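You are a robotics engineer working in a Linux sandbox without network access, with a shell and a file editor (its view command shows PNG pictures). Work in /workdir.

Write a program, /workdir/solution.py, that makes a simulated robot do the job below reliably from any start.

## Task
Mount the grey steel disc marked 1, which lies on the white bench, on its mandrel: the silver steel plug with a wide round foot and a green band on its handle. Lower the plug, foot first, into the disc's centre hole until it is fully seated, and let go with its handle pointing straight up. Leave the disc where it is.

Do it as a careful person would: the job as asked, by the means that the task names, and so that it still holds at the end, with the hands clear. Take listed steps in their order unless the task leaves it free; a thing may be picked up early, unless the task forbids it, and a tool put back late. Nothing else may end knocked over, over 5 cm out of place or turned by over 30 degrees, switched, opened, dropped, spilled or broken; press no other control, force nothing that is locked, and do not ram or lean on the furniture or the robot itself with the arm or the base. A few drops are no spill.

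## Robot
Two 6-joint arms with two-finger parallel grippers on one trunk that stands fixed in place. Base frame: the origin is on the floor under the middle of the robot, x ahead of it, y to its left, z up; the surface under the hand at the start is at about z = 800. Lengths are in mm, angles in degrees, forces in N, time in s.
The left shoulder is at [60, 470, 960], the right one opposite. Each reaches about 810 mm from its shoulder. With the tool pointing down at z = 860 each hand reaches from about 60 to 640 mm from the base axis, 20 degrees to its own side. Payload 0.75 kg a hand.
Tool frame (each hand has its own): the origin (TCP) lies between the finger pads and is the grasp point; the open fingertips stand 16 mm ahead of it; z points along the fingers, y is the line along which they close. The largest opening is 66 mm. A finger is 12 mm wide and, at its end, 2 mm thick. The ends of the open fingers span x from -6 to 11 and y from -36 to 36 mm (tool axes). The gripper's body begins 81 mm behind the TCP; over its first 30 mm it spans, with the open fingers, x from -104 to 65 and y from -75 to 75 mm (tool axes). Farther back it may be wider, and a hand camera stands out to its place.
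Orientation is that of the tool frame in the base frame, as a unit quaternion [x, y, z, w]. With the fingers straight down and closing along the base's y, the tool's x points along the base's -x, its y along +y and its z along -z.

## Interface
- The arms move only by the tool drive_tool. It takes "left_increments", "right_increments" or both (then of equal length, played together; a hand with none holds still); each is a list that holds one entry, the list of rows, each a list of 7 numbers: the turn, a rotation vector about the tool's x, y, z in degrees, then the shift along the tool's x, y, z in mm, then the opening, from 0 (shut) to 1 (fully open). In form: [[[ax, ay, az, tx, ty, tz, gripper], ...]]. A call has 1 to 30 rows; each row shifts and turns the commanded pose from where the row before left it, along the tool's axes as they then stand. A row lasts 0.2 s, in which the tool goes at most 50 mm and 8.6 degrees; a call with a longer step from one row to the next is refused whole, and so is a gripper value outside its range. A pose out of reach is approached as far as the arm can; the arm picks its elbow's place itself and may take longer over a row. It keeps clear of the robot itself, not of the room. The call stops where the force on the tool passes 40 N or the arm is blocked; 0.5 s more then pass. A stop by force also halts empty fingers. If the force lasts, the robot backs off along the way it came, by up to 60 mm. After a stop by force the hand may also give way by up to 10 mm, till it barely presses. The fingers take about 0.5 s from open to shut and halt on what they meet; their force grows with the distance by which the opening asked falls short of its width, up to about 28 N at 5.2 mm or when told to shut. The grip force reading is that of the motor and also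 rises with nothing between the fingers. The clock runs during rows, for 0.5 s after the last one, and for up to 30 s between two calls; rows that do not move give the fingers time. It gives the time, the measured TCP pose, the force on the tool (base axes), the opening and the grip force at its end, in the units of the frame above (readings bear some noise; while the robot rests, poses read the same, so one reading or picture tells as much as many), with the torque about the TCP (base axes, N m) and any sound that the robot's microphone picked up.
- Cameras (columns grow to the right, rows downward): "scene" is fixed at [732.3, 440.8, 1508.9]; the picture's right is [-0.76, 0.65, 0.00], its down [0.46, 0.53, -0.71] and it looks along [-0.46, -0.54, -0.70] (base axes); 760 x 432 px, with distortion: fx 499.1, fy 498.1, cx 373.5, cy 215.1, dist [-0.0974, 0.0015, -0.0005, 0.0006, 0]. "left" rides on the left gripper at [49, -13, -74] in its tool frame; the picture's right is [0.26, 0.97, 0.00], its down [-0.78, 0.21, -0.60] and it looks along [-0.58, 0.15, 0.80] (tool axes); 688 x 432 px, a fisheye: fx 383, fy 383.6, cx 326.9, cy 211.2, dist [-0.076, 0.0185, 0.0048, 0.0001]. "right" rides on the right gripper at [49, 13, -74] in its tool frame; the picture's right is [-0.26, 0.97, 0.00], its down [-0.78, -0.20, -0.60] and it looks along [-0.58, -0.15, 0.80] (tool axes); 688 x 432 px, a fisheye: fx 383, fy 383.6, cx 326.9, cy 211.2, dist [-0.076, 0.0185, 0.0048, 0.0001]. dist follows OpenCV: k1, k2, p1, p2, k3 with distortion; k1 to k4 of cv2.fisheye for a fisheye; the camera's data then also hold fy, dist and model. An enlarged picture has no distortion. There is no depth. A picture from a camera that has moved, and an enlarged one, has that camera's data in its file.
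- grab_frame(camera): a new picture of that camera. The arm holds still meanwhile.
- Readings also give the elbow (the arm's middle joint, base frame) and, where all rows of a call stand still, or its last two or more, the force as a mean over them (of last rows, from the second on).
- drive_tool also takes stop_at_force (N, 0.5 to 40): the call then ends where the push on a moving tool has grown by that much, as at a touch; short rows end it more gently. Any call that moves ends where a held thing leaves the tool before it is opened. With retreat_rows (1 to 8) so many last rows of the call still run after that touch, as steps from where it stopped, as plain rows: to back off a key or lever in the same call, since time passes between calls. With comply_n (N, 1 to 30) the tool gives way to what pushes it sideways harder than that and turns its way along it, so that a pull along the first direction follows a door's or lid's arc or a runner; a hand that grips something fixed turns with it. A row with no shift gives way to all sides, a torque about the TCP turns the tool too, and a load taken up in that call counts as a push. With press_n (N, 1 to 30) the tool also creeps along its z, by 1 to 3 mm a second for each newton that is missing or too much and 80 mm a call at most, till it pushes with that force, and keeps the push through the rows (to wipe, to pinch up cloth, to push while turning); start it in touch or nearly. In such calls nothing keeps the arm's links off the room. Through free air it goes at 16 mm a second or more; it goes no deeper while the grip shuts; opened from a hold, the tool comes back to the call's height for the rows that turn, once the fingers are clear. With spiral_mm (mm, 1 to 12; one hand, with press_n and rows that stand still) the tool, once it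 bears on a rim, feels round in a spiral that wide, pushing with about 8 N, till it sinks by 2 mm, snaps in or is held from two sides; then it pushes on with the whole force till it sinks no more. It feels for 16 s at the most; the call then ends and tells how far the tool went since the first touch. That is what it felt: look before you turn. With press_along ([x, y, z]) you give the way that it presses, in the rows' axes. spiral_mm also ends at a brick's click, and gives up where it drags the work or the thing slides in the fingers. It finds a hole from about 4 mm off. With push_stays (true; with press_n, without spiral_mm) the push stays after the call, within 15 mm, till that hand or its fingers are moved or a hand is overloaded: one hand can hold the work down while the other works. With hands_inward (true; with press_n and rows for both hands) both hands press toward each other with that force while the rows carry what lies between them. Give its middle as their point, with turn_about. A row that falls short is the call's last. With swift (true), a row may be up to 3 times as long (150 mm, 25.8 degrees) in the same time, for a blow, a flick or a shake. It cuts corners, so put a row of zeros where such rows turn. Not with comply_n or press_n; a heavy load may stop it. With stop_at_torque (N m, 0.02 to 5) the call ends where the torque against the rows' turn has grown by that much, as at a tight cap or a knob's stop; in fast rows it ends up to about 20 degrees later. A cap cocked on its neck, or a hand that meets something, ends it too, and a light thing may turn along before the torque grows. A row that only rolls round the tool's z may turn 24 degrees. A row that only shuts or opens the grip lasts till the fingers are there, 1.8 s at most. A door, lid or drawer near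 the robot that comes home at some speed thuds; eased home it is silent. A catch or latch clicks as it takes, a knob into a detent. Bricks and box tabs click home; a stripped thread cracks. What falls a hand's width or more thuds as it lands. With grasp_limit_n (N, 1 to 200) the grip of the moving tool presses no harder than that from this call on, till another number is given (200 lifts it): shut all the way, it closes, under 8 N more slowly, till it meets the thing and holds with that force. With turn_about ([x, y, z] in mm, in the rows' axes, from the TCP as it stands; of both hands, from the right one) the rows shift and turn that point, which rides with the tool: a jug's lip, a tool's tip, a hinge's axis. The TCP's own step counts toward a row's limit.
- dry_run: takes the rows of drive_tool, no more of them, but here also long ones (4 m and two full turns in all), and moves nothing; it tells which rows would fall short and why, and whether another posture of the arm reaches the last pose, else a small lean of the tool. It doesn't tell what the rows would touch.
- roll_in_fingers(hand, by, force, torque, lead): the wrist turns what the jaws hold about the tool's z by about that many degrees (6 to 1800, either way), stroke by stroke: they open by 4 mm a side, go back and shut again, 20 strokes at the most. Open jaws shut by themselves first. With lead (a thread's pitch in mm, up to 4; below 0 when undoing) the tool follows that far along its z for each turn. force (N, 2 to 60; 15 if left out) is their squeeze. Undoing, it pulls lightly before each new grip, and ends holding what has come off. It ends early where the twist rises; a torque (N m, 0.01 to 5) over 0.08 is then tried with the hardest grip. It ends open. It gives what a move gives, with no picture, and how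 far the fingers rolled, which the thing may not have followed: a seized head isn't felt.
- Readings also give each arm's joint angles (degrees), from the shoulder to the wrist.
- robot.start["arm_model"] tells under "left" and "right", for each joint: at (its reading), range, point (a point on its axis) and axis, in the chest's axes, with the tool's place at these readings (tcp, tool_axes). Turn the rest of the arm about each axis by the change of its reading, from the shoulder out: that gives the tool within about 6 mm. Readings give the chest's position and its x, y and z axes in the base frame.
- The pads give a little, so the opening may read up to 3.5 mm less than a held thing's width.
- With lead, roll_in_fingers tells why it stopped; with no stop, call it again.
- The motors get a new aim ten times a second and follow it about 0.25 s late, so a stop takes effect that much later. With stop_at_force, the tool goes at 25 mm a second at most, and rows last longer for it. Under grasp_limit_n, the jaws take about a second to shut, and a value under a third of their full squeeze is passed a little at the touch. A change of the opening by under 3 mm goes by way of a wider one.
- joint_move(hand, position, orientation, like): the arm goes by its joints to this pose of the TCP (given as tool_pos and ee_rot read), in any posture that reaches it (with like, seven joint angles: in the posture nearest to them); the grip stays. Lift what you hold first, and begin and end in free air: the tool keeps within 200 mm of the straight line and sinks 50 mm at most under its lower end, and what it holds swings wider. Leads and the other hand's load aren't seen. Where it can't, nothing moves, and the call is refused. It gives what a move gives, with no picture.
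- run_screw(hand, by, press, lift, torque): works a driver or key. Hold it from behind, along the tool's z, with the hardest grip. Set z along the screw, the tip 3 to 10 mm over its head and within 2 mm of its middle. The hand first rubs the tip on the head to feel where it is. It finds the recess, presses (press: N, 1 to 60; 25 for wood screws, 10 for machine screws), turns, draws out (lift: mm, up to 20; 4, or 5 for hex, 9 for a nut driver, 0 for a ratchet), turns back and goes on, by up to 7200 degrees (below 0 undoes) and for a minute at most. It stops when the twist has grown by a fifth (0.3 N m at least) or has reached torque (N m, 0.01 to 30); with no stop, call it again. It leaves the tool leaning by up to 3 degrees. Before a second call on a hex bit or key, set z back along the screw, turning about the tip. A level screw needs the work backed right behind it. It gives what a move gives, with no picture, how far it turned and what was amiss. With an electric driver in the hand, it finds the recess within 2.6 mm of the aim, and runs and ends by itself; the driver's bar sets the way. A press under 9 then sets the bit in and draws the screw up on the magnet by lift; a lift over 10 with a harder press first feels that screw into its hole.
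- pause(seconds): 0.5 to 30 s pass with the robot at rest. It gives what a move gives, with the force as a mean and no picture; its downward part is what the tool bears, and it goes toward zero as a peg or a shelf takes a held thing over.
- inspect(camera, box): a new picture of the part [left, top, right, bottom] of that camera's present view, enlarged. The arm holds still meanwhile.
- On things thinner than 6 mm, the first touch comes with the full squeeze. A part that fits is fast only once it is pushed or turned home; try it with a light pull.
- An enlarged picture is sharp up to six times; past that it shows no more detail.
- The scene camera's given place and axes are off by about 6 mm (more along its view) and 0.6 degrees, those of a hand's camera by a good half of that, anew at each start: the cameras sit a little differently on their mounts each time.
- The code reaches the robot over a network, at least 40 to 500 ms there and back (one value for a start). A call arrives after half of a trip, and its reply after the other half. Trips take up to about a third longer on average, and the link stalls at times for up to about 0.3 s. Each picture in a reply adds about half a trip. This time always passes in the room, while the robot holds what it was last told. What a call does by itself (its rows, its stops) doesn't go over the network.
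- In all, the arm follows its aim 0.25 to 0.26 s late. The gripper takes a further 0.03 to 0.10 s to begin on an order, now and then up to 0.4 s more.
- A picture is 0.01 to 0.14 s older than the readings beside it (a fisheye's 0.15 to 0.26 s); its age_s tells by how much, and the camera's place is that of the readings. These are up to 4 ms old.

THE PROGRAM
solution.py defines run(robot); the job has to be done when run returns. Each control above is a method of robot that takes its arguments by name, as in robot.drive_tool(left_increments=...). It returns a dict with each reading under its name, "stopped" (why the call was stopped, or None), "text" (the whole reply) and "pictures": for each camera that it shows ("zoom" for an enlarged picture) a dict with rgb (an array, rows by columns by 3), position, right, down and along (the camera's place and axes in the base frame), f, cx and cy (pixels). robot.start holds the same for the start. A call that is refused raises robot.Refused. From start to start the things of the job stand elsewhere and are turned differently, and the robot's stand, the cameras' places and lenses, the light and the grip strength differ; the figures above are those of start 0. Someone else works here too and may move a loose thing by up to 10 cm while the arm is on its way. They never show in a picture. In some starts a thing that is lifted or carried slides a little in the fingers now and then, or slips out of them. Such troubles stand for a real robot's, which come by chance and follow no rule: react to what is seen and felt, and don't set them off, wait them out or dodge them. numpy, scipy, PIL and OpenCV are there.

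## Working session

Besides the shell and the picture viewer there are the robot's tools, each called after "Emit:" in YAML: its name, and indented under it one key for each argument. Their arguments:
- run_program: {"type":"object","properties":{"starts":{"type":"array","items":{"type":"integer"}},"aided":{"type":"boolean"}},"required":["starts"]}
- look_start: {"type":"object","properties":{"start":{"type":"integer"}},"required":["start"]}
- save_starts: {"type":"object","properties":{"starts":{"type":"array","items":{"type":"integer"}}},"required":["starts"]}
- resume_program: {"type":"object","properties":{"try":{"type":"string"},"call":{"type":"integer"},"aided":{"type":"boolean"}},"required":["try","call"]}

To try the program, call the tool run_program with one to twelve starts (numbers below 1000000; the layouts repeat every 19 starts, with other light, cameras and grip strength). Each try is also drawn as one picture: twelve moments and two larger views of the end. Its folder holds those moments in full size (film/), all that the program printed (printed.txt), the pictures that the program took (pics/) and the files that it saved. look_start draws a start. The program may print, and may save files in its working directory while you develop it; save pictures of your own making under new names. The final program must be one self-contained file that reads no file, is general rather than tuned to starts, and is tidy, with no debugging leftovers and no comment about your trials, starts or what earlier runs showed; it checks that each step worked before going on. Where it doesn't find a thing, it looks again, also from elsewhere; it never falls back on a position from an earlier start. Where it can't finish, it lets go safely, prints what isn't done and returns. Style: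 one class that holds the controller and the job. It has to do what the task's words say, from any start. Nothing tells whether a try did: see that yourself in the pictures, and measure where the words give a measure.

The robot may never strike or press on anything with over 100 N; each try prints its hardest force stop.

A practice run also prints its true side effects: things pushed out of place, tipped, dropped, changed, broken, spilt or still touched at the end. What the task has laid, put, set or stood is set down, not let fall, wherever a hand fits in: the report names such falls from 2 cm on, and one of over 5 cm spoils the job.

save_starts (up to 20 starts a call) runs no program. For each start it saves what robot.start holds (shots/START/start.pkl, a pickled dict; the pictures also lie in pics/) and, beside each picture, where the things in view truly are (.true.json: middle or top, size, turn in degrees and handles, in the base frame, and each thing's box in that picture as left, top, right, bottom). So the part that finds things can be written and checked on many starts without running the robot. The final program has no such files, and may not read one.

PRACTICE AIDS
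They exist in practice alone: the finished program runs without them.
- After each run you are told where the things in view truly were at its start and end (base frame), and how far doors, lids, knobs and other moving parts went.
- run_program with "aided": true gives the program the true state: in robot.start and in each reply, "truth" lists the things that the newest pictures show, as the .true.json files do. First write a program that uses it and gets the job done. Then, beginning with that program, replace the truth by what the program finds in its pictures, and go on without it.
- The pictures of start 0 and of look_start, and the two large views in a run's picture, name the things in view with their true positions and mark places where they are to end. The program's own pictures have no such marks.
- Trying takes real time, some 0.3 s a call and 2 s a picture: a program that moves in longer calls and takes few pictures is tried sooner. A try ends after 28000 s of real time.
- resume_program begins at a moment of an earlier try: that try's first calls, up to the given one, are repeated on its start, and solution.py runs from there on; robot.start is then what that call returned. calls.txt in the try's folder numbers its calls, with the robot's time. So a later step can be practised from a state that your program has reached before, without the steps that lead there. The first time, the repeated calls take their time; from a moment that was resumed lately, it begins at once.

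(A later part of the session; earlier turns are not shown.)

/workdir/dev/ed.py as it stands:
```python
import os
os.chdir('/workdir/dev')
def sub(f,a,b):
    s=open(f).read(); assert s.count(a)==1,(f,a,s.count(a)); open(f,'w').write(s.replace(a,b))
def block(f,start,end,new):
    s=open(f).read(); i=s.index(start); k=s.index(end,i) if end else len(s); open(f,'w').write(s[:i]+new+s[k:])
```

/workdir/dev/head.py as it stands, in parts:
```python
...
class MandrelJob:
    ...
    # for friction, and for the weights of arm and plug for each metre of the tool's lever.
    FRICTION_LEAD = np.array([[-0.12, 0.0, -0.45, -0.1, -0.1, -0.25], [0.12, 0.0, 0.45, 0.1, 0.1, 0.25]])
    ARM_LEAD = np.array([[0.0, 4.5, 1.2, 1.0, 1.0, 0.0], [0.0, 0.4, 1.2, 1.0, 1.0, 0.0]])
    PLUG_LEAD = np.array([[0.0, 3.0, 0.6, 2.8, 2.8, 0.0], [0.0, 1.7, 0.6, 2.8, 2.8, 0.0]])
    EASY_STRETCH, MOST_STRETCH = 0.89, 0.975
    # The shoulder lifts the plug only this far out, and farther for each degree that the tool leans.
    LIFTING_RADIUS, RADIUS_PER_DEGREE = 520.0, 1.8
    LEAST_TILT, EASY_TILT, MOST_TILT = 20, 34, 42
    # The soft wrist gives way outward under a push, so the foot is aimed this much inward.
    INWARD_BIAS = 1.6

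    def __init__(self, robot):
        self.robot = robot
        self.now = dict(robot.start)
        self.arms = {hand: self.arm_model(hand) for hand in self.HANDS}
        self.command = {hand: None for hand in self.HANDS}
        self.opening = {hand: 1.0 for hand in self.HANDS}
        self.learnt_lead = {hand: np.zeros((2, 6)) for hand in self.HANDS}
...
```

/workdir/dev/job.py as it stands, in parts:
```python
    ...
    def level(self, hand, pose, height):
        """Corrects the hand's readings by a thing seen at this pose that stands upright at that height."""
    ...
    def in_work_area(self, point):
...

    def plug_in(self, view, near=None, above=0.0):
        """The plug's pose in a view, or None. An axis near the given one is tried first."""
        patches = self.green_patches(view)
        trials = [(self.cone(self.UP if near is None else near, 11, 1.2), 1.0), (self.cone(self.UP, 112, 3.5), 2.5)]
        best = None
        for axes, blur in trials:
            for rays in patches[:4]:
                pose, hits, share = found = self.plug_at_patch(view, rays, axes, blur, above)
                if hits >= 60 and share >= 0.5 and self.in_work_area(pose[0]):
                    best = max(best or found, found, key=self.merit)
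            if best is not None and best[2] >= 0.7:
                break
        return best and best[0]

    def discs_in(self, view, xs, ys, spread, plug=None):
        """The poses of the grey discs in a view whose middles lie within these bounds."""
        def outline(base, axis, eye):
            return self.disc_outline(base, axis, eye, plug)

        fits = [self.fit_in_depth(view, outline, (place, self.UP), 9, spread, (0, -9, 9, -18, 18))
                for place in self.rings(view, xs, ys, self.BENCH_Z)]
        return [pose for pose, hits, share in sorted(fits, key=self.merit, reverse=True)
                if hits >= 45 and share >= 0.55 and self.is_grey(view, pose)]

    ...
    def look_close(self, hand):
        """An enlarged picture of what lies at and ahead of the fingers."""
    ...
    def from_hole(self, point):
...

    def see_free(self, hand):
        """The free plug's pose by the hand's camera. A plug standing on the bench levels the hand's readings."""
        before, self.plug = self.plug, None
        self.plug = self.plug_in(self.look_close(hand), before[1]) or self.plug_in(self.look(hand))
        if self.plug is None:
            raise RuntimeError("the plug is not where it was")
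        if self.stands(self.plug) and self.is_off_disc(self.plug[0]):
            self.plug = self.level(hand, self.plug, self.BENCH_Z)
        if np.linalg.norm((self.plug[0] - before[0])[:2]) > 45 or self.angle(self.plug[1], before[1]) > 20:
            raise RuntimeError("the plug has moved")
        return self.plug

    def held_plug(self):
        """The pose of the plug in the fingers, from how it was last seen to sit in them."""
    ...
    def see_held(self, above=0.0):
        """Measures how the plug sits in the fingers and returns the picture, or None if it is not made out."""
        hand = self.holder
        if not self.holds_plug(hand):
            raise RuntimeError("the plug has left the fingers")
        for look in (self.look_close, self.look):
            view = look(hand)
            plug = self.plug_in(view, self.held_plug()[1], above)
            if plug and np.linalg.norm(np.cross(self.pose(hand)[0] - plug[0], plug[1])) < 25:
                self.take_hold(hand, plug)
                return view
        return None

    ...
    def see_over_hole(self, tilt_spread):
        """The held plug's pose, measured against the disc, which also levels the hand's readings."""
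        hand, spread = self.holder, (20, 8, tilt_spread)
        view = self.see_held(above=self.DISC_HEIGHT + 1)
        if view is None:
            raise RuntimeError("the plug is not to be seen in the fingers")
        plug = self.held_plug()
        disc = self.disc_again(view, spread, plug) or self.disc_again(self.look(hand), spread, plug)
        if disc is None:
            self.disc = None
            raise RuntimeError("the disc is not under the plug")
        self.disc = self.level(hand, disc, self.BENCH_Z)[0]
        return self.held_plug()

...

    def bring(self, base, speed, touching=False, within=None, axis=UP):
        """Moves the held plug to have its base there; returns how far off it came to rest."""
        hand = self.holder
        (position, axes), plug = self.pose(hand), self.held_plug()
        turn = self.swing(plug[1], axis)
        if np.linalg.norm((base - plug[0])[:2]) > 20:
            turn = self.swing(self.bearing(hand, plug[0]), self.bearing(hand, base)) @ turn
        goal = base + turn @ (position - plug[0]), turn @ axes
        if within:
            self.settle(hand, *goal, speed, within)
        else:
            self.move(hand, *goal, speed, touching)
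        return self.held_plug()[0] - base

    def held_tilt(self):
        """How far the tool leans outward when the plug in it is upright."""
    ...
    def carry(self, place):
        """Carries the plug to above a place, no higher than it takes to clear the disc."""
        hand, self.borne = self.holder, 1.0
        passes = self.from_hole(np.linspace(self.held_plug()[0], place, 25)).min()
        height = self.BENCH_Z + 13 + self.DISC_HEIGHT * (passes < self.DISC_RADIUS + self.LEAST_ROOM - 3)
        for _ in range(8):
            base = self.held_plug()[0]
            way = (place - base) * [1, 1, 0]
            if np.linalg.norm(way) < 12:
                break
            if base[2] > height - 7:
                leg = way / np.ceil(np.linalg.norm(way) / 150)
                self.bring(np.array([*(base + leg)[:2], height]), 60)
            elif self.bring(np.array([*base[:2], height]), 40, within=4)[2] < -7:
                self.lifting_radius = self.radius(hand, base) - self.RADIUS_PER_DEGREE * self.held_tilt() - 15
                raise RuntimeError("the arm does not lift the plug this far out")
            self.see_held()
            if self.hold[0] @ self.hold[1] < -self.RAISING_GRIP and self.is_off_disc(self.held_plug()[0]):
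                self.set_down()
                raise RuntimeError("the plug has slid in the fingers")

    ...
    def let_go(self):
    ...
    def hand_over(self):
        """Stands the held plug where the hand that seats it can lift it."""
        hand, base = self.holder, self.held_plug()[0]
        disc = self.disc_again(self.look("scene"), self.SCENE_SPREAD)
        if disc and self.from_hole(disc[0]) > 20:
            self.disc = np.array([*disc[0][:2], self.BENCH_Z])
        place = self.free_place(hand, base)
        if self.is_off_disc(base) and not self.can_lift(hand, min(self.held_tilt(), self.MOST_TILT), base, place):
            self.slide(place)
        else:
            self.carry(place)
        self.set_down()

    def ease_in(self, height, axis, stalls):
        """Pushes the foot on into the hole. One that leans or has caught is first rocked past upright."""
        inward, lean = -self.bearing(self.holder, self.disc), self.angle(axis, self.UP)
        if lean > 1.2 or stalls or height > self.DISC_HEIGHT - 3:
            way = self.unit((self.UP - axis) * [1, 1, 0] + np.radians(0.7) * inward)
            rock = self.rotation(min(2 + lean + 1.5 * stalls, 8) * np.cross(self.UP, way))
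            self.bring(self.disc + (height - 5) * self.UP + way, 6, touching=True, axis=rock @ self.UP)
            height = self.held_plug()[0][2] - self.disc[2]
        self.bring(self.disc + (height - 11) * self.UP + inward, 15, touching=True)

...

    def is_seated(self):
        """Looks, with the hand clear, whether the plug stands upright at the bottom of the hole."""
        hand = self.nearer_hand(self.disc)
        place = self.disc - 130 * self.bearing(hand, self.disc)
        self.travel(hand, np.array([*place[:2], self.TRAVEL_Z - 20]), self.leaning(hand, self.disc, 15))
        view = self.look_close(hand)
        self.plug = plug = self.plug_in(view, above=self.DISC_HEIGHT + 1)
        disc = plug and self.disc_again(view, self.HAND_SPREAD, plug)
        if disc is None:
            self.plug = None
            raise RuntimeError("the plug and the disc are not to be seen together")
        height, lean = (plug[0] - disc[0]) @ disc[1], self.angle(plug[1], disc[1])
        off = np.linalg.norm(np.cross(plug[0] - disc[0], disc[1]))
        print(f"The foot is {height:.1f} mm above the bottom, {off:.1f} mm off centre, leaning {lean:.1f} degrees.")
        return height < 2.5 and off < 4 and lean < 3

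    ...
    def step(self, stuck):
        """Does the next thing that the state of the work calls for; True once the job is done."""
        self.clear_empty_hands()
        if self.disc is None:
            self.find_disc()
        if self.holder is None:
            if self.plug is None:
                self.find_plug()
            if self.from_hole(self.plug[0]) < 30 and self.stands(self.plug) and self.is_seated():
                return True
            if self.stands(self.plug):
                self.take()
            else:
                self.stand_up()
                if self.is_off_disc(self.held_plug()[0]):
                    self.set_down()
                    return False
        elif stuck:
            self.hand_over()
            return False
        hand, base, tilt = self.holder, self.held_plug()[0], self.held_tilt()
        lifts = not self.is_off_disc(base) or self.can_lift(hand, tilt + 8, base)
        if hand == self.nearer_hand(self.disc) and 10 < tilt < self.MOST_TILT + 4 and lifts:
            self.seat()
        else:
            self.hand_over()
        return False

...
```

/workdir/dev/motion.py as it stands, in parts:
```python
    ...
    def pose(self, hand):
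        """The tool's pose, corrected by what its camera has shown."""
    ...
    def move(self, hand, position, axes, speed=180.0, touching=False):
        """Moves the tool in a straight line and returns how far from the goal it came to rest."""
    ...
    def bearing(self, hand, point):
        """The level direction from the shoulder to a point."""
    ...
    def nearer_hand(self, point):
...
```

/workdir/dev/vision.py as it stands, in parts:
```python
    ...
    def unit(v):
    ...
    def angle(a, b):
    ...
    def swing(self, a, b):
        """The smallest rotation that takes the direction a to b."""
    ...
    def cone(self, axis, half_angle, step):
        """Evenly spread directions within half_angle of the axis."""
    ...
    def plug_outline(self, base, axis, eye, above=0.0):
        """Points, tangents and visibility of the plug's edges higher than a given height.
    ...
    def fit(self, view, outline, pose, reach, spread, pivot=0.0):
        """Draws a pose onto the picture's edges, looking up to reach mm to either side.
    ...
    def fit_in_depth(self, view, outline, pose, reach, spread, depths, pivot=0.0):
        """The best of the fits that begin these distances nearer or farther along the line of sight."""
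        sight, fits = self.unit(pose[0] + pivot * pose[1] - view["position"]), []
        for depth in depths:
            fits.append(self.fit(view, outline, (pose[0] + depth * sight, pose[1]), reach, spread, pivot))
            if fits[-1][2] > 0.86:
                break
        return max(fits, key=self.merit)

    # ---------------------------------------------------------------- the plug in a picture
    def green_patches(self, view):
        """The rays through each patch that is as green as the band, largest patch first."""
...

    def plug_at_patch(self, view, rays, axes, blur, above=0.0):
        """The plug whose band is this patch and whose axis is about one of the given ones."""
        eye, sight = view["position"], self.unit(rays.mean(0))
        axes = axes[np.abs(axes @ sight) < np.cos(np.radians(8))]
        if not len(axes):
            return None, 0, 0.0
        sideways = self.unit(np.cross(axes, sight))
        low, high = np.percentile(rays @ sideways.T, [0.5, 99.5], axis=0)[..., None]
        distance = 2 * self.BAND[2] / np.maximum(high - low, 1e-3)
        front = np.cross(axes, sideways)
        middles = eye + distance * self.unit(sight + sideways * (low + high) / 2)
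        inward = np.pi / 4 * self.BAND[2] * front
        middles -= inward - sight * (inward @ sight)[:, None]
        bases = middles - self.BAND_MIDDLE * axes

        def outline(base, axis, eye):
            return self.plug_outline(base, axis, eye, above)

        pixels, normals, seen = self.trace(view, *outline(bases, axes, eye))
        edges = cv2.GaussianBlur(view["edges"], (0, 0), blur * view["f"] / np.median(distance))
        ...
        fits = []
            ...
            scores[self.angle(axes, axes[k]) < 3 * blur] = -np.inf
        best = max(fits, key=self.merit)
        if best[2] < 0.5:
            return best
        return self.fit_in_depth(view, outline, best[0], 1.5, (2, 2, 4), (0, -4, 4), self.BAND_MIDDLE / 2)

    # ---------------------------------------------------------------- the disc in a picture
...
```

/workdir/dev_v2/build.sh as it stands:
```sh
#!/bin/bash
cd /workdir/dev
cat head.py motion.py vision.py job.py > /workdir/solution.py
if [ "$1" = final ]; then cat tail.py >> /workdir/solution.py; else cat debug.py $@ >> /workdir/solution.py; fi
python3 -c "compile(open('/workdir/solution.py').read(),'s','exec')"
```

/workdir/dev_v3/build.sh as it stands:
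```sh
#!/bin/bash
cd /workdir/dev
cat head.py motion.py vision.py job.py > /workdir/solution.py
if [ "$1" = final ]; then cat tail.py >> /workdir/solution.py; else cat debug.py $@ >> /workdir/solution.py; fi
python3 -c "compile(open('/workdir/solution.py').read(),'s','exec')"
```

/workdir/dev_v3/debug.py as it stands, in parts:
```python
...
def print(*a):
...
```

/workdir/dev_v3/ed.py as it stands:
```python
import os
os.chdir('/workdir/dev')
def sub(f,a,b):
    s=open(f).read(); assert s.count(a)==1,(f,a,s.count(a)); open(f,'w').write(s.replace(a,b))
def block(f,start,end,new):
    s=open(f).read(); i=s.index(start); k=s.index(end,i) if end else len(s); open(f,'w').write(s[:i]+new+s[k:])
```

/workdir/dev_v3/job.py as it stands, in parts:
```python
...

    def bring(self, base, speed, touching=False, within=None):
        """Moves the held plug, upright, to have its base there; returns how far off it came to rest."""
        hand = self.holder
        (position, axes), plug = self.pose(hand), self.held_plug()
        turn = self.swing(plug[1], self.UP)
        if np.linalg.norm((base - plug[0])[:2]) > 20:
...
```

```bash
cd /workdir; python3 dev/mont.py /tmp/m.jpg 3 500 runs/016_start8/v60_c16*.jpg runs/016_start8/v61_c16*.jpg runs/016_start8/v62_c171.jpg runs/016_start14/v37_c95.jpg runs/016_start14/v44_c113.jpg runs/016_start14/v74_c180.jpg; grep -h "hold \[" runs/016_start8/dbg.txt | sed -e 's/  */ /g' | awk '{printf "%s", $0} NR%4==0{print ""}' | cut -c1-200 | head -20
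```

```text
 hold [65.9 -0.7 66.3] [-39.7 -0.4] hold [17.5 -0.5 45.2] [-19.6 -0.3] hold [56.2 3.3 87. ] [-28.3 0.2] hold [60.3 4.1 79.6] [-31.2 -0.4]
 hold [29. 4. 52.9] [-28.8 -0.2] hold [29.5 4.1 52.9] [-28.7 -0.3] hold [29.8 4.3 53.2] [-28.6 -0.4] hold [29.9 4.3 53.1] [-28.7 -0.4]
 hold [29.7 3.9 53.4] [-28.7 -0.3] hold [29.9 4. 53. ] [-28.6 -0.4] hold [32.1 3.5 52.2] [-31.7 0.3] hold [33.1 3.7 51.2] [-32.9 0.2]
 hold [34. 3.5 50.2] [-33.9 0.1] hold [33.9 3.8 50. ] [-33.8 0.1] hold [34.3 3.6 50.3] [-33.9 0.1] hold [34. 4. 50.4] [-33.8 0.1]
 hold [35.8 4.3 49.1] [-35.8 -0.5] hold [38.3 4.3 46.6] [-38.8 -0.6] hold [38.9 4.2 46.2] [-39.4 -0.6] hold [39.2 4. 45.8] [-39.6 -0.6]
 hold [38.8 4.4 45.6] [-39.5 -0.7] hold [38.8 4.3 45.8] [-39.5 -0.7] hold [40.1 4. 44.7] [-40.9 -0.6] hold [40.1 4.3 44.2] [-41.1 -0.6]
 hold [40.5 4.6 44.1] [-41. -0.7] hold [42. 4.1 42.1] [-43.3 -0.6] hold [42.6 4.2 41.5] [-43.8 -0.3] hold [42.5 4.2 42.2] [-43.6 -0.5]
 hold [44.8 4. 39.2] [-46.2 -0.5] hold [47.2 4.2 33.8] [-49.6 -0.5] hold [47.8 4. 33.5] [-49.9 -0.2] hold [47.5 4.3 33.3] [-49.9 -0.3]
 hold [48.4 3.8 31.5] [-51. -0.2] hold [50.4 4.2 24.6] [-54.2 -0.4] hold [50.4 4. 23.9] [-54.4 -0.4] hold [50.4 4.2 24.2] [-54.4 -0.5]
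 hold [49.1 -0.2 20.4] [-55.4 2.7] hold [50.5 3.8 24. ] [-54.2 -0.3] hold [50.6 4. 24.5] [-54.3 -0.3] hold [51.6 4.2 21.2] [-55.3 -0.3]
 hold [49.1 4.7 25.5] [-54.5 -0.5] hold [48.2 8.7 26.5] [-54.3 -3.1] hold [51.6 4.1 20.2] [-55.5 0. ] hold [53.8 4. 20.8] [-55.4 0.2]
 hold [19.2 3.9 57. ] [-19.2 0.2] hold [31.5 4.4 71.3] [-20.2 -0.3] hold [45. 4.5 86.2] [-21.4 -0.5] hold [43.2 4.3 86.5] [-20.2 -0.4]
 hold [42.7 4.3 86.9] [-20. -0.4] hold [42.5 4.3 86.8] [-20. -0.4] hold [43.2 4.3 87. ] [-20. -0.4] hold [48.7 5. 84.6] [-23.2 -1.3]
 hold [50.7 4. 83.3] [-23.2 -0.1] hold [56.3 2.3 80.3] [-26.2 1. ] hold [58.3 2. 79.5] [-27.2 1.2] hold [58.5 1.9 79. ] [-27.3 1.2]
 hold [58.4 2. 79.2] [-27.4 1.3] hold [62.2 1.9 77. ] [-29.5 1. ] hold [66.1 2.4 75. ] [-31.8 0.8] hold [65.6 2.5 75.2] [-31.4 0.8]
 hold [65.7 2.3 74.9] [-31.3 0.7] hold [66.3 2.2 74.6] [-31.8 0.9] hold [67.8 1.9 73.3] [-32.8 1.1] hold [67.9 2.1 73. ] [-32.9 1.2]
 hold [68.5 2.1 73.3] [-32.8 1.1] hold [68.4 1.8 73.4] [-32.9 1.2] hold [68.6 1.8 73.2] [-33.1 1.2] hold [70.2 1.9 71.5] [-34. 1.2]
 hold [69.8 1.8 72.3] [-33.9 1.1] hold [69.9 2.1 72. ] [-33.9 1.1] hold [68.7 2.5 73. ] [-32.9 1. ] hold [70. 1.6 71.8] [-33. 1.3]
 hold [72.8 1.5 70.3] [-34.4 1.4] hold [72.4 1.5 70.3] [-34.2 1.4] hold [72.5 1.2 70.5] [-34.3 1.5] hold [71.7 1.5 71.4] [-33.5 1.5]
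 hold [73.2 0.7 70.1] [-34.3 1.9] hold [75.4 0.5 68.4] [-35.6 1.9] hold [76. 0.2 68.1] [-35.8 2.1] hold [75.9 0.4 67.7] [-35.8 2. ]
```

View /tmp/m.jpg

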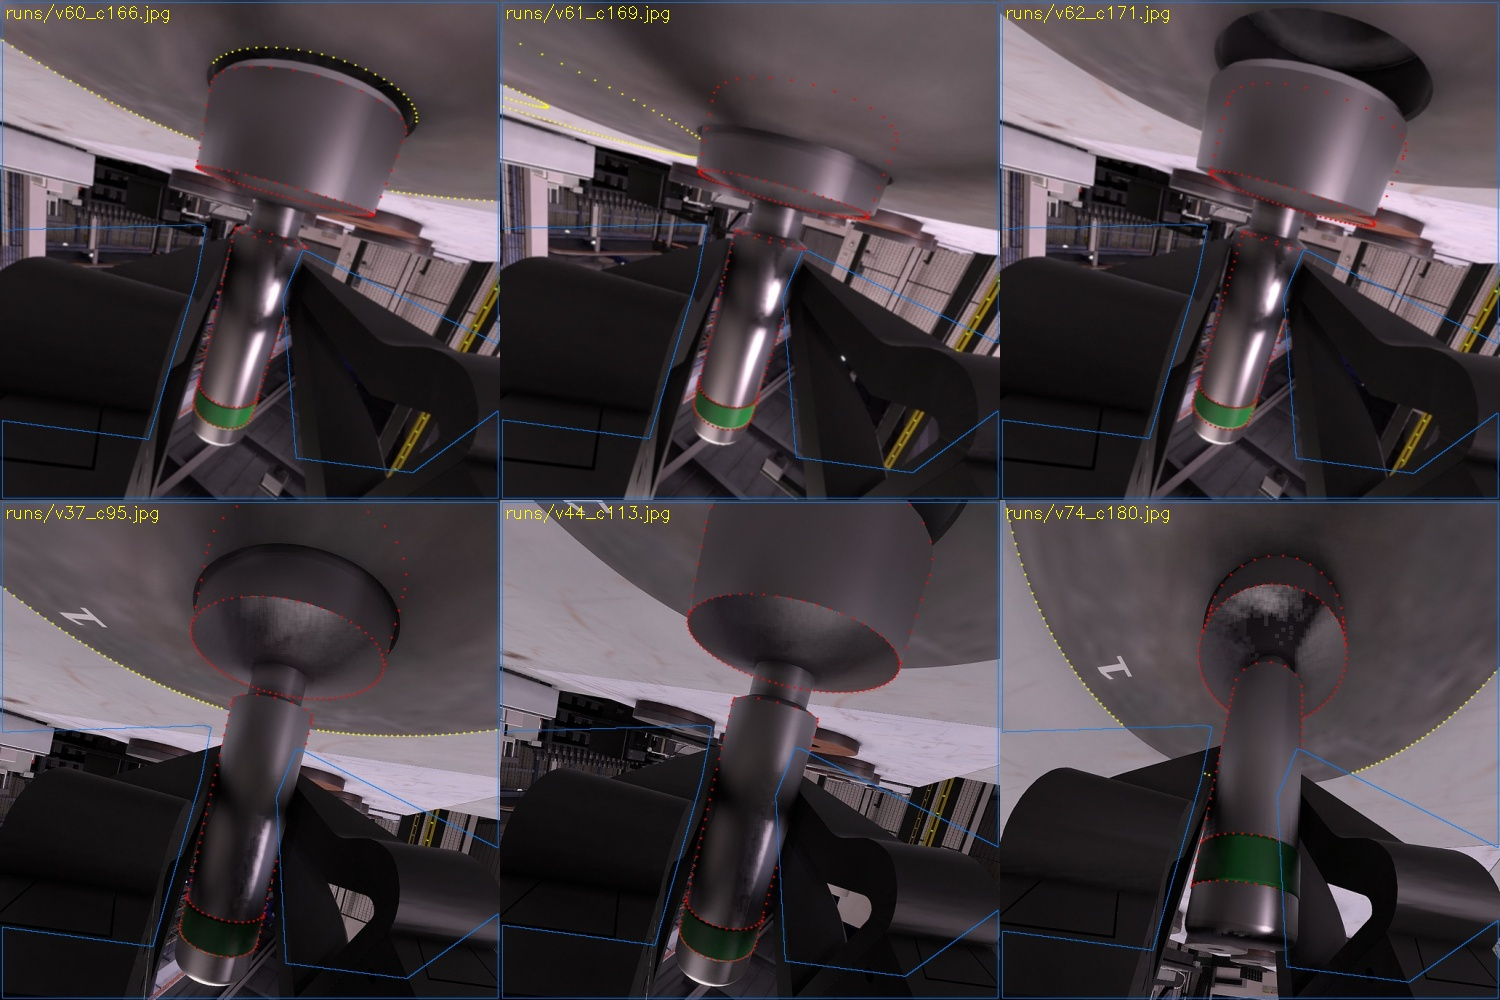

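```bash
cd /workdir; python3 - <<'E'
import glob,re
sc=[];hd=[]
for f in glob.glob('runs/01[346]_*/dbg.txt'):
    L=open(f).read().splitlines()
    for i,l in enumerate(L):
        if l.startswith('   disc v'):
            m=re.search(r"'(\d+)/([\d.]+)'",l)
            if m: (hd if L[i+1].startswith('      REL') else sc).append((float(m.group(2)),int(m.group(1))))
print('scene',sorted(sc)[:14],len(sc)); print('hand',sorted(hd)[:14],len(hd))
pl=[]
for f in glob.glob('runs/01[34]_*/dbg.txt'):
    for l in open(f):
        if l.startswith('   plug v'):
            m=re.search(r"'(\d+)/([\d.]+)'",l)
            if m: pl.append((float(m.group(2)),int(m.group(1)),f[5:-8],l.split()[1][:7]))
print(sorted(pl)[:12],len(pl))
E
```

```text
scene [(0.57, 141), (0.57, 142), (0.58, 144), (0.58, 145), (0.59, 146), (0.6, 150), (0.6, 150), (0.61, 151), (0.61, 153), (0.64, 178), (0.7, 197), (0.71, 200), (0.71, 200), (0.72, 203)] 74
hand [(0.56, 52), (0.62, 125), (0.78, 73), (0.79, 67), (0.8, 149), (0.81, 60), (0.81, 81), (0.82, 72), (0.82, 73), (0.83, 48), (0.83, 70), (0.83, 70), (0.83, 86), (0.84, 46)] 416
[(0.55, 85, '013_start4', 'v15_c41'), (0.7, 110, '013_start10', 'v26_c64'), (0.71, 111, '013_start10', 'v25_c62'), (0.72, 112, '014_start9', 'v43_c10'), (0.72, 113, '013_start10', 'v28_c68'), (0.72, 114, '013_start10', 'v27_c66'), (0.72, 133, '014_start9', 'v39_c95'), (0.73, 102, '014_start14', 'v08_c21'), (0.73, 113, '014_start9', 'v44_c10'), (0.73, 114, '013_start10', 'v23_c58'), (0.73, 132, '014_start9', 'v41_c99'), (0.73, 135, '014_start9', 'v33_c81')] 409
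```

```bash
cd /workdir; grep -n -B3 -A4 "v15_c41" runs/013_start4/dbg.txt | cut -c1-220; sed -n '/PLACE/,$p' runs/016_start8/dbg.txt | head -0; grep -h "   disc v" runs/01[346]_*/dbg.txt | grep -E "'14[0-9]/0.5" | head -3 | cut -c1-120
```

```text
44-      hold [34.2 -5.2 51.6] [-32.6   0.6]
45- c39 t=62.7 mv r [401.9 -65.2 874.9] d=96 err [0.6 0.2 1.5] [ 0.3  0.1 -0.3] lead [ 0.2 -1.1 -1.  -0.2 -0.3  0.1] q3,5=102,21 F[-11.1, -13.1, -4.7] w23.4 
46-   plug v14_c40.jpg None bore=[404.0, -63.0, 872.0]/1 stee=[521.0, 309.0, 809.0]/0 cpu 0.6 [(41, 0.24), (73, 0.44)]
47:   plug v15_c41.jpg (array([406.3, -66.5, 814.6]), array([3.4, 1.8]), '85/0.55') bore=[404.0, -63.0, 873.0]/1 stee=[521.0, 309.0, 809.0]/0 cpu 1.4 
48-      hold [34.6 -4.9 51.2] [-35.6  -0.8]
49- c42 t=69.0 mv r [347.7  13.3 874.5] d=96 err [-0.4  0.5  1.7] [-0.  -0.3  1.7] lead [-0.  -1.  -1.   0.9 -0.7 -0.9] q3,5=96,18 F[-8.3, -15.7, -4.6] w23.4 
50-   plug v16_c43.jpg (array([355.1,  16. , 814.4]), array([-2.9, -2.7]), '150/0.89') bore=[349.0, 17.0, 873.0]/4 stee=[521.0, 309.0, 809.0]/0 cpu 0.2 
51-      hold [34.4 -5.  51.7] [-32.7   0.4]
   disc v37_c96.jpg [(array([512.1,  83.2, 792.3]), array([-0.7, -0.1]), '145/0.58')] 
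   disc v69_c174.jpg [(array([510.9,  84. , 792.1]), array([-0.6, -0.1]), '146/0.59')] 
   disc v70_c177.jpg [(array([510.1,  85. , 792.3]), array([-0.6, -0.2]), '141/0.57')] 
```

View /workdir/runs/013_start4/v15_c41.jpg

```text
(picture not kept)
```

```bash
cd /workdir/dev; cat > p3.py <<'E'
from ed import *
block('job.py','    def plug_in(','    def discs_in(','''    def plug_in(self, view, near=None, above=0.0):
        """The plug's pose in a view, or None. A pose like the given one is tried first."""
        def outline(base, axis, eye):
            return self.plug_outline(base, axis, eye, above)

        patches, fits = self.green_patches(view), []
        if near and patches:
            fits.append(self.fit(view, outline, near, 4, (6, 6, 4), self.BAND_MIDDLE / 2))
        for axes, blur in ((self.cone(near[1] if near else self.UP, 11, 1.2), 1), (self.cone(self.UP, 112, 3.5), 2.5)):
            fits += [self.plug_at_patch(view, outline, rays, axes, blur) for rays in patches[:4]]
            fits = [(pose, hits, share) for pose, hits, share in fits
                    if hits >= 60 and share >= 0.5 and self.in_work_area(pose[0])]
            if fits and max(fits, key=self.merit)[2] >= 0.7:
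                break
        if not fits:
            return None
        best = max(fits, key=self.merit)[0]
        return self.fit_in_depth(view, outline, best, 1.5, (2, 2, 4), (0, -4, 4), self.BAND_MIDDLE / 2)[0]

''')
sub('vision.py','''        best = max(fits, key=self.merit)
        if best[2] < 0.5:
            return best
        return self.fit_in_depth(view, outline, best[0], 1.5, (2, 2, 4), (0, -4, 4), self.BAND_MIDDLE / 2)
''','''        return max(fits, key=self.merit)
''')
sub('vision.py','def plug_at_patch(self, view, rays, axes, blur, above=0.0):','def plug_at_patch(self, view, outline, rays, axes, blur):')
sub('vision.py','''        bases = middles - self.BAND_MIDDLE * axes

        def outline(base, axis, eye):
            return self.plug_outline(base, axis, eye, above)

''','''        bases = middles - self.BAND_MIDDLE * axes
''')
sub('job.py','self.plug_in(self.look_close(hand), before[1])','self.plug_in(self.look_close(hand), before)')
sub('job.py','self.plug_in(view, self.held_plug()[1], above)','self.plug_in(view, self.held_plug(), above)')
sub('job.py','share >= 0.55 and self.is_grey','share >= (0.7 if plug else 0.55) and self.is_grey')
sub('job.py','''within=None, axis=UP):
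        """Moves the held plug to have its base there; returns how far off it came to rest."""''','''within=None):
        """Moves the held plug, upright, to have its base there; returns how far off it came to rest."""''')
sub('job.py','turn = self.swing(plug[1], axis)','turn = self.swing(plug[1], self.UP)')
block('job.py','    def ease_in(','    def is_seated(','''    def ease_in(self, stalls):
        """Pushes the foot on into the hole. One that leans or has caught is first rocked past upright.

        The hand only shifts, for the plug swivels between the fingers.
        """
        hand, (base, axis) = self.holder, self.held_plug()
        position, axes = self.pose(hand)
        upright = base + self.swing(axis, self.UP) @ (position - base)
        inward, lean = -self.bearing(hand, base), self.angle(axis, self.UP)
        if lean > 1.2 or stalls or not self.is_in_hole(base):
            way = self.unit((upright - position) * [1, 1, 0] + 0.7 * inward)
            self.move(hand, upright + min(3 + lean + 1.5 * stalls, 9) * way - 5 * self.UP, axes, 10, touching=True)
        self.move(hand, np.array([*(upright + inward)[:2], self.pose(hand)[0][2] - 11]), axes, 15, touching=True)

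    def seat(self):
        """Lowers the held plug into the hole, checking it by sight, and lets go once it is at the bottom."""
        if self.from_hole(self.held_plug()[0]) > 20:
            self.carry(self.disc)
        self.borne, lowest, stalls, misses = 1.0, np.inf, 0, 0
        for look in range(30):
            base, axis = self.see_over_hole(0.1 if look else 2.0)
            mouth = self.disc + self.DISC_HEIGHT * self.UP
            aim = mouth - self.INWARD_BIASES[misses % 3] * self.bearing(self.holder, mouth)
            height, off = base[2] - mouth[2], np.linalg.norm((base - aim)[:2])
            stalls, lowest = stalls + 1 if height > lowest - 1.2 else 0, min(height, lowest)
            if self.is_in_hole(base):
                left = height + self.DISC_HEIGHT
                if left < 1.5 or stalls >= (2 if left < 4 else 5):
                    return self.let_go()
                self.ease_in(stalls)
                continue
            if height < 2 and off < 2.2 and stalls < 2:
                self.ease_in(stalls)
                continue
            lowest = np.inf
            if height < 2:
                misses += 1
                self.bring(np.array([*base[:2], mouth[2] + 8]), 20, touching=True)
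            elif self.held_tilt() > self.MOST_TILT + 10:
                return self.hand_over()
            elif height < 9 and off < 1.6 and self.angle(axis, self.UP) < 1.5:
                self.bring(aim - 8 * self.UP, 15, touching=True)
            else:
                self.bring(aim + (5 if off < 20 else 12) * self.UP, 30, within=1.2)
        raise RuntimeError("the plug does not go into the hole")

''')
sub('job.py','''    def see_free(''','''    def is_in_hole(self, base):
        return self.from_hole(base) < 6 and base[2] < self.disc[2] + self.DISC_HEIGHT - 3

    def see_free(''')
sub('head.py','''so the foot is aimed this much inward.
    INWARD_BIAS = 1.6''','''so the foot is aimed inward: by these in turn.
    INWARD_BIASES = (1.3, 0.4, 2.0)''')
sub('job.py','''        """Stands the held plug where the hand that seats it can lift it."""
        hand, base = self.holder, self.held_plug()[0]
''','''        """Stands the held plug where the hand that seats it can lift it. One in the hole is left there."""
        hand, base = self.holder, self.held_plug()[0]
        if self.is_in_hole(base):
            return self.let_go()
''')
sub('job.py','''        if hand == self.nearer_hand(self.disc) and 10 < tilt < self.MOST_TILT + 4 and lifts:
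''','''        suits = hand == self.nearer_hand(self.disc) and 10 < tilt < self.MOST_TILT + 4 and lifts
        if suits or self.is_in_hole(base):
''')
E
python3 p3.py; ./build.sh; grep -n "self.disc = None" job.py
```

```text
203:            self.disc = None
```

```bash
cd /workdir/dev; cat > p4.py <<'E'
from ed import *
sub('job.py','return self.from_hole(base) < 6 and','return self.from_hole(base) < self.DISC_RADIUS / 2 and')
sub('job.py','''        if disc is None:
            self.disc = None
            raise RuntimeError("the disc is not under the plug")
        self.disc = self.level(hand, disc, self.BENCH_Z)[0]
''','''        if disc:
            self.disc = self.level(hand, disc, self.BENCH_Z)[0]
        elif not self.is_in_hole(plug[0]):
            self.disc = None
            raise RuntimeError("the disc is not under the plug")
''')
sub('job.py','''        if self.from_hole(self.held_plug()[0]) > 20:
            self.carry(self.disc)
        self.borne, lowest''','''        base = self.held_plug()[0]
        if self.from_hole(base) > 20 and not self.is_in_hole(base):
            self.carry(self.disc)
        self.borne, lowest''')
E
python3 p4.py; ./build.sh
```

```text
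(no output)
```

Emit:
run_program:
  starts: [9,14,10,8,6,13,104,109,105,122]
  aided: true

```text
start 9: the program ran to its end; ended at 125 s after 74 calls; force stops 0; side effects: none; picture: runs/017_start9/film.png
truly, at the start (base frame, mm): bore plug middle [501.0, -97.0, 857.0], turned 123.0 degrees; bore of disc one top [529.0, 136.0, 800.0], turned 45.0 degrees; steel disc middle [529.0, 136.0, 809.0], turned 78.0 degrees
truly, at the end (base frame, mm): bore plug middle [529.0, 136.0, 857.0], turned 155.0 degrees; bore of disc one top [529.0, 136.0, 800.0], turned 45.0 degrees; lot card middle [380.0, -630.0, 800.0]; ink pad middle [500.0, -640.0, 808.0], turned 0.0 degrees; steel disc middle [529.0, 136.0, 809.0], turned 78.0 degrees; demagnetiser switch middle [610.0, -611.0, 839.0], turned to 8.0 degrees (shut 8.0, open -8.0)
truly, parts that move: demagnetiser switch turns from 8 (shut) to -8 (open) degrees: 8 at the start, 8 to 8 on the way, 8 at the end
PICK right 25
HANDOVER
PICK left 41.6
SEAT
Trouble: the plug has slid in the fingers.
PICK left 41.6
SEAT
The foot is 0.0 mm above the bottom, 0.5 mm off centre, leaning 0.7 degrees.
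Done: the plug is seated in the disc marked 1.

start 14: the program ran to its end; ended at 86 s after 58 calls; force stops 0; side effects: none; picture: runs/017_start14/film.png
truly, at the start (base frame, mm): bore plug middle [517.0, -186.0, 857.0], turned -102.0 degrees; bore of disc one top [442.0, 212.0, 800.0], turned 136.0 degrees; lot card middle [380.0, -790.0, 801.0]; lot card middle [380.0, -630.0, 800.0]; rubber stamp middle [480.0, -800.0, 837.0], turned -90.0 degrees; steel disc middle [442.0, 212.0, 809.0], turned 169.0 degrees; ink pad middle [500.0, -640.0, 808.0], turned 0.0 degrees; lot letter wheel middle [554.0, -1000.0, 926.0], turned to -60.0 degrees (shut -60.0, open 60.0); demagnetiser start key middle [609.0, -764.0, 840.0], slid to -0.0 (shut 0.0, open 4.0); press ram middle [582.0, -1000.0, 956.0], slid to 0.0 (shut 0.0, open 45.0); demagnetiser switch middle [610.0, -611.0, 839.0], turned to 8.0 degrees (shut 8.0, open -8.0)
truly, at the end (base frame, mm): bore plug middle [442.0, 212.0, 857.0], turned -58.0 degrees; bore of disc one top [442.0, 212.0, 800.0], turned 136.0 degrees; steel disc middle [442.0, 212.0, 809.0], turned 169.0 degrees; lot card middle [380.0, -630.0, 800.0]; ink pad middle [500.0, -640.0, 808.0], turned 0.0 degrees; demagnetiser switch middle [610.0, -611.0, 839.0], turned to 8.0 degrees (shut 8.0, open -8.0)
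truly, parts that move: lot letter wheel turns from -60 (shut) to 60 (open) degrees: -60 at the start, -60 to -60 on the way, -60 at the end; demagnetiser start key slides from 0 (shut) to 4 (open) mm: -0 at the start, -0 to -0 on the way, -0 at the end; press ram slides from 0 (shut) to 45 (open) mm: 0 at the start, 0 to 0 on the way, 0 at the end; demagnetiser switch turns from 8 (shut) to -8 (open) degrees: 8 at the start, 8 to 8 on the way, 8 at the end
PICK right 20
HANDOVER
PICK left 25.1
SEAT
The foot is 0.4 mm above the bottom, 0.2 mm off centre, leaning 0.1 degrees.
Done: the plug is seated in the disc marked 1.

start 10: the program ran to its end; ended at 91 s after 53 calls; force stops 0; side effects: none; picture: runs/017_start10/film.png
truly, at the start (base frame, mm): bore plug middle [479.0, -217.0, 857.0], turned -111.0 degrees; bore of disc one top [509.0, 85.0, 800.0], turned -75.0 degrees; steel disc middle [509.0, 85.0, 809.0], turned -42.0 degrees
truly, at the end (base frame, mm): bore plug middle [509.0, 85.0, 857.0], turned -69.0 degrees; bore of disc one top [509.0, 85.0, 800.0], turned -75.0 degrees; lot card middle [330.0, -680.0, 800.0]; ink pad middle [450.0, -690.0, 808.0], turned 0.0 degrees; demagnetiser switch middle [560.0, -661.0, 839.0], turned to 8.0 degrees (shut 8.0, open -8.0); steel disc middle [509.0, 85.0, 809.0], turned -42.0 degrees
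truly, parts that move: demagnetiser switch turns from 8 (shut) to -8 (open) degrees: 8 at the start, 8 to 8 on the way, 8 at the end
PICK right 33.8
HANDOVER
PICK left 42.0
SEAT
The foot is 0.7 mm above the bottom, 0.7 mm off centre, leaning 0.3 degrees.
Done: the plug is seated in the disc marked 1.

start 8: the program ran to its end; ended at 155 s after 87 calls; force stops 0; side effects: none; picture: runs/017_start8/film.png
truly, at the start (base frame, mm): bore plug middle [411.0, -5.0, 857.0], turned -50.0 degrees; bore of disc one top [422.0, 164.0, 800.0], turned 41.0 degrees; steel disc middle [422.0, 164.0, 809.0], turned 74.0 degrees
truly, at the end (base frame, mm): bore plug middle [422.0, 164.0, 857.0], turned -32.0 degrees; bore of disc one top [422.0, 164.0, 800.0], turned 41.0 degrees; lot card middle [330.0, -630.0, 800.0]; steel disc middle [422.0, 164.0, 809.0], turned 74.0 degrees; ink pad middle [450.0, -640.0, 808.0], turned 0.0 degrees; demagnetiser switch middle [560.0, -611.0, 839.0], turned to 8.0 degrees (shut 8.0, open -8.0)
truly, parts that move: demagnetiser switch turns from 8 (shut) to -8 (open) degrees: 8 at the start, 8 to 8 on the way, 8 at the end
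PICK right 39.7
HANDOVER
Trouble: the plug has slid in the fingers.
PICK right 20
HANDOVER
PICK left 27.5
SEAT
The foot is 1.3 mm above the bottom, 1.3 mm off centre, leaning 0.2 degrees.
Done: the plug is seated in the disc marked 1.

start 6: the program ran to its end; ended at 107 s after 75 calls; force stops 0; side effects: none; picture: runs/017_start6/film.png
truly, at the start (base frame, mm): bore plug middle [581.0, 5.0, 857.0], turned -21.0 degrees; bore of disc one top [394.0, 197.0, 800.0], turned 103.0 degrees; steel disc middle [394.0, 197.0, 809.0], turned 136.0 degrees
truly, at the end (base frame, mm): bore plug middle [394.0, 197.0, 857.0], turned -27.0 degrees; bore of disc one top [394.0, 197.0, 800.0], turned 103.0 degrees; steel disc middle [394.0, 197.0, 809.0], turned 136.0 degrees; lot card middle [330.0, -630.0, 800.0]; ink pad middle [450.0, -640.0, 808.0], turned 0.0 degrees; demagnetiser switch middle [560.0, -611.0, 839.0], turned to 8.0 degrees (shut 8.0, open -8.0)
truly, parts that move: demagnetiser switch turns from 8 (shut) to -8 (open) degrees: 8 at the start, 8 to 8 on the way, 8 at the end
PICK left 60
HANDOVER
PICK left 26.4
SEAT
The foot is 0.4 mm above the bottom, 0.7 mm off centre, leaning 0.7 degrees.
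Done: the plug is seated in the disc marked 1.

start 13: the program ran to its end; ended at 86 s after 54 calls; force stops 0; side effects: none; picture: runs/017_start13/film.png
truly, at the start (base frame, mm): bore plug middle [420.0, -52.0, 857.0], turned -102.0 degrees; bore of disc one top [427.0, 159.0, 800.0], turned 84.0 degrees; steel disc middle [427.0, 159.0, 809.0], turned 117.0 degrees
truly, at the end (base frame, mm): bore plug middle [427.0, 159.0, 857.0], turned -74.0 degrees; bore of disc one top [427.0, 159.0, 800.0], turned 84.0 degrees; steel disc middle [427.0, 159.0, 809.0], turned 117.0 degrees; lot card middle [330.0, -680.0, 800.0]; ink pad middle [450.0, -690.0, 808.0], turned 0.0 degrees; demagnetiser switch middle [559.0, -661.0, 839.0], turned to 8.0 degrees (shut 8.0, open -8.0)
truly, parts that move: demagnetiser switch turns from 8 (shut) to -8 (open) degrees: 8 at the start, 8 to 8 on the way, 8 at the end
PICK right 32.4
HANDOVER
PICK left 22.1
SEAT
The foot is 0.7 mm above the bottom, 0.7 mm off centre, leaning 0.4 degrees.
Done: the plug is seated in the disc marked 1.

start 104: the program ran to its end; ended at 105 s after 70 calls; force stops 0; side effects: none; picture: runs/017_start104/film.png
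truly, at the start (base frame, mm): bore plug middle [501.0, -97.0, 857.0], turned 123.0 degrees; bore of disc one top [529.0, 136.0, 800.0], turned 45.0 degrees; steel disc middle [529.0, 136.0, 809.0], turned 78.0 degrees
truly, at the end (base frame, mm): bore plug middle [529.0, 136.0, 857.0], turned 155.0 degrees; bore of disc one top [529.0, 136.0, 800.0], turned 45.0 degrees; lot card middle [380.0, -630.0, 800.0]; ink pad middle [500.0, -640.0, 808.0], turned 0.0 degrees; steel disc middle [529.0, 136.0, 809.0], turned 78.0 degrees; demagnetiser switch middle [610.0, -611.0, 839.0], turned to 8.0 degrees (shut 8.0, open -8.0)
truly, parts that move: demagnetiser switch turns from 8 (shut) to -8 (open) degrees: 8 at the start, 8 to 8 on the way, 8 at the end
PICK right 20
HANDOVER
PICK left 36.6
SEAT
Trouble: the plug has slid in the fingers.
PICK left 36.6
SEAT
The foot is 0.5 mm above the bottom, 0.4 mm off centre, leaning 0.2 degrees.
Done: the plug is seated in the disc marked 1.

start 109: the program ran to its end; ended at 99 s after 67 calls; force stops 0; side effects: none; picture: runs/017_start109/film.png
truly, at the start (base frame, mm): bore plug middle [517.0, -186.0, 857.0], turned -102.0 degrees; bore of disc one top [442.0, 212.0, 800.0], turned 136.0 degrees; steel disc middle [442.0, 212.0, 809.0], turned 169.0 degrees
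truly, at the end (base frame, mm): bore plug middle [442.0, 212.0, 857.0], turned -60.0 degrees; bore of disc one top [442.0, 212.0, 800.0], turned 136.0 degrees; steel disc middle [442.0, 212.0, 809.0], turned 169.0 degrees; lot card middle [380.0, -630.0, 800.0]; ink pad middle [500.0, -640.0, 808.0], turned 0.0 degrees
truly, parts that move: demagnetiser switch turns from 8 (shut) to -8 (open) degrees: 8 at the start, 8 to 8 on the way, 8 at the end
PICK right 20
HANDOVER
PICK left 27.8
SEAT
The foot is 0.5 mm above the bottom, 0.4 mm off centre, leaning 0.1 degrees.
Done: the plug is seated in the disc marked 1.

start 105: the program ran to its end; ended at 95 s after 55 calls; force stops 0; side effects: none; picture: runs/017_start105/film.png
truly, at the start (base frame, mm): bore plug middle [479.0, -217.0, 857.0], turned -111.0 degrees; bore of disc one top [509.0, 85.0, 800.0], turned -75.0 degrees; steel disc middle [509.0, 85.0, 809.0], turned -42.0 degrees
truly, at the end (base frame, mm): bore plug middle [509.0, 85.0, 857.0], turned -67.0 degrees; bore of disc one top [509.0, 85.0, 800.0], turned -75.0 degrees; lot card middle [330.0, -680.0, 800.0]; ink pad middle [450.0, -690.0, 808.0], turned 0.0 degrees; steel disc middle [509.0, 85.0, 809.0], turned -42.0 degrees
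truly, parts that move: demagnetiser switch turns from 8 (shut) to -8 (open) degrees: 8 at the start, 8 to 8 on the way, 8 at the end
PICK right 24.7
HANDOVER
PICK left 42.0
SEAT
The foot is 0.5 mm above the bottom, 0.5 mm off centre, leaning 0.3 degrees.
Done: the plug is seated in the disc marked 1.

start 122: the program ran to its end; ended at 121 s after 66 calls; force stops 0; side effects: none; picture: runs/017_start122/film.png
truly, at the start (base frame, mm): bore plug middle [411.0, -5.0, 857.0], turned -50.0 degrees; bore of disc one top [422.0, 164.0, 800.0], turned 41.0 degrees; steel disc middle [422.0, 164.0, 809.0], turned 74.0 degrees
truly, at the end (base frame, mm): bore plug middle [422.0, 164.0, 857.0], turned -25.0 degrees; bore of disc one top [422.0, 164.0, 800.0], turned 41.0 degrees; steel disc middle [422.0, 164.0, 809.0], turned 74.0 degrees; lot card middle [330.0, -630.0, 800.0]; ink pad middle [450.0, -640.0, 808.0], turned 0.0 degrees
truly, parts that move: demagnetiser switch turns from 8 (shut) to -8 (open) degrees: 8 at the start, 8 to 8 on the way, 8 at the end
PICK right 41.3
HANDOVER
PICK left 22.8
SEAT
The foot is -2.6 mm above the bottom, 0.5 mm off centre, leaning 2.3 degrees.
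Done: the plug is seated in the disc marked 1.
```

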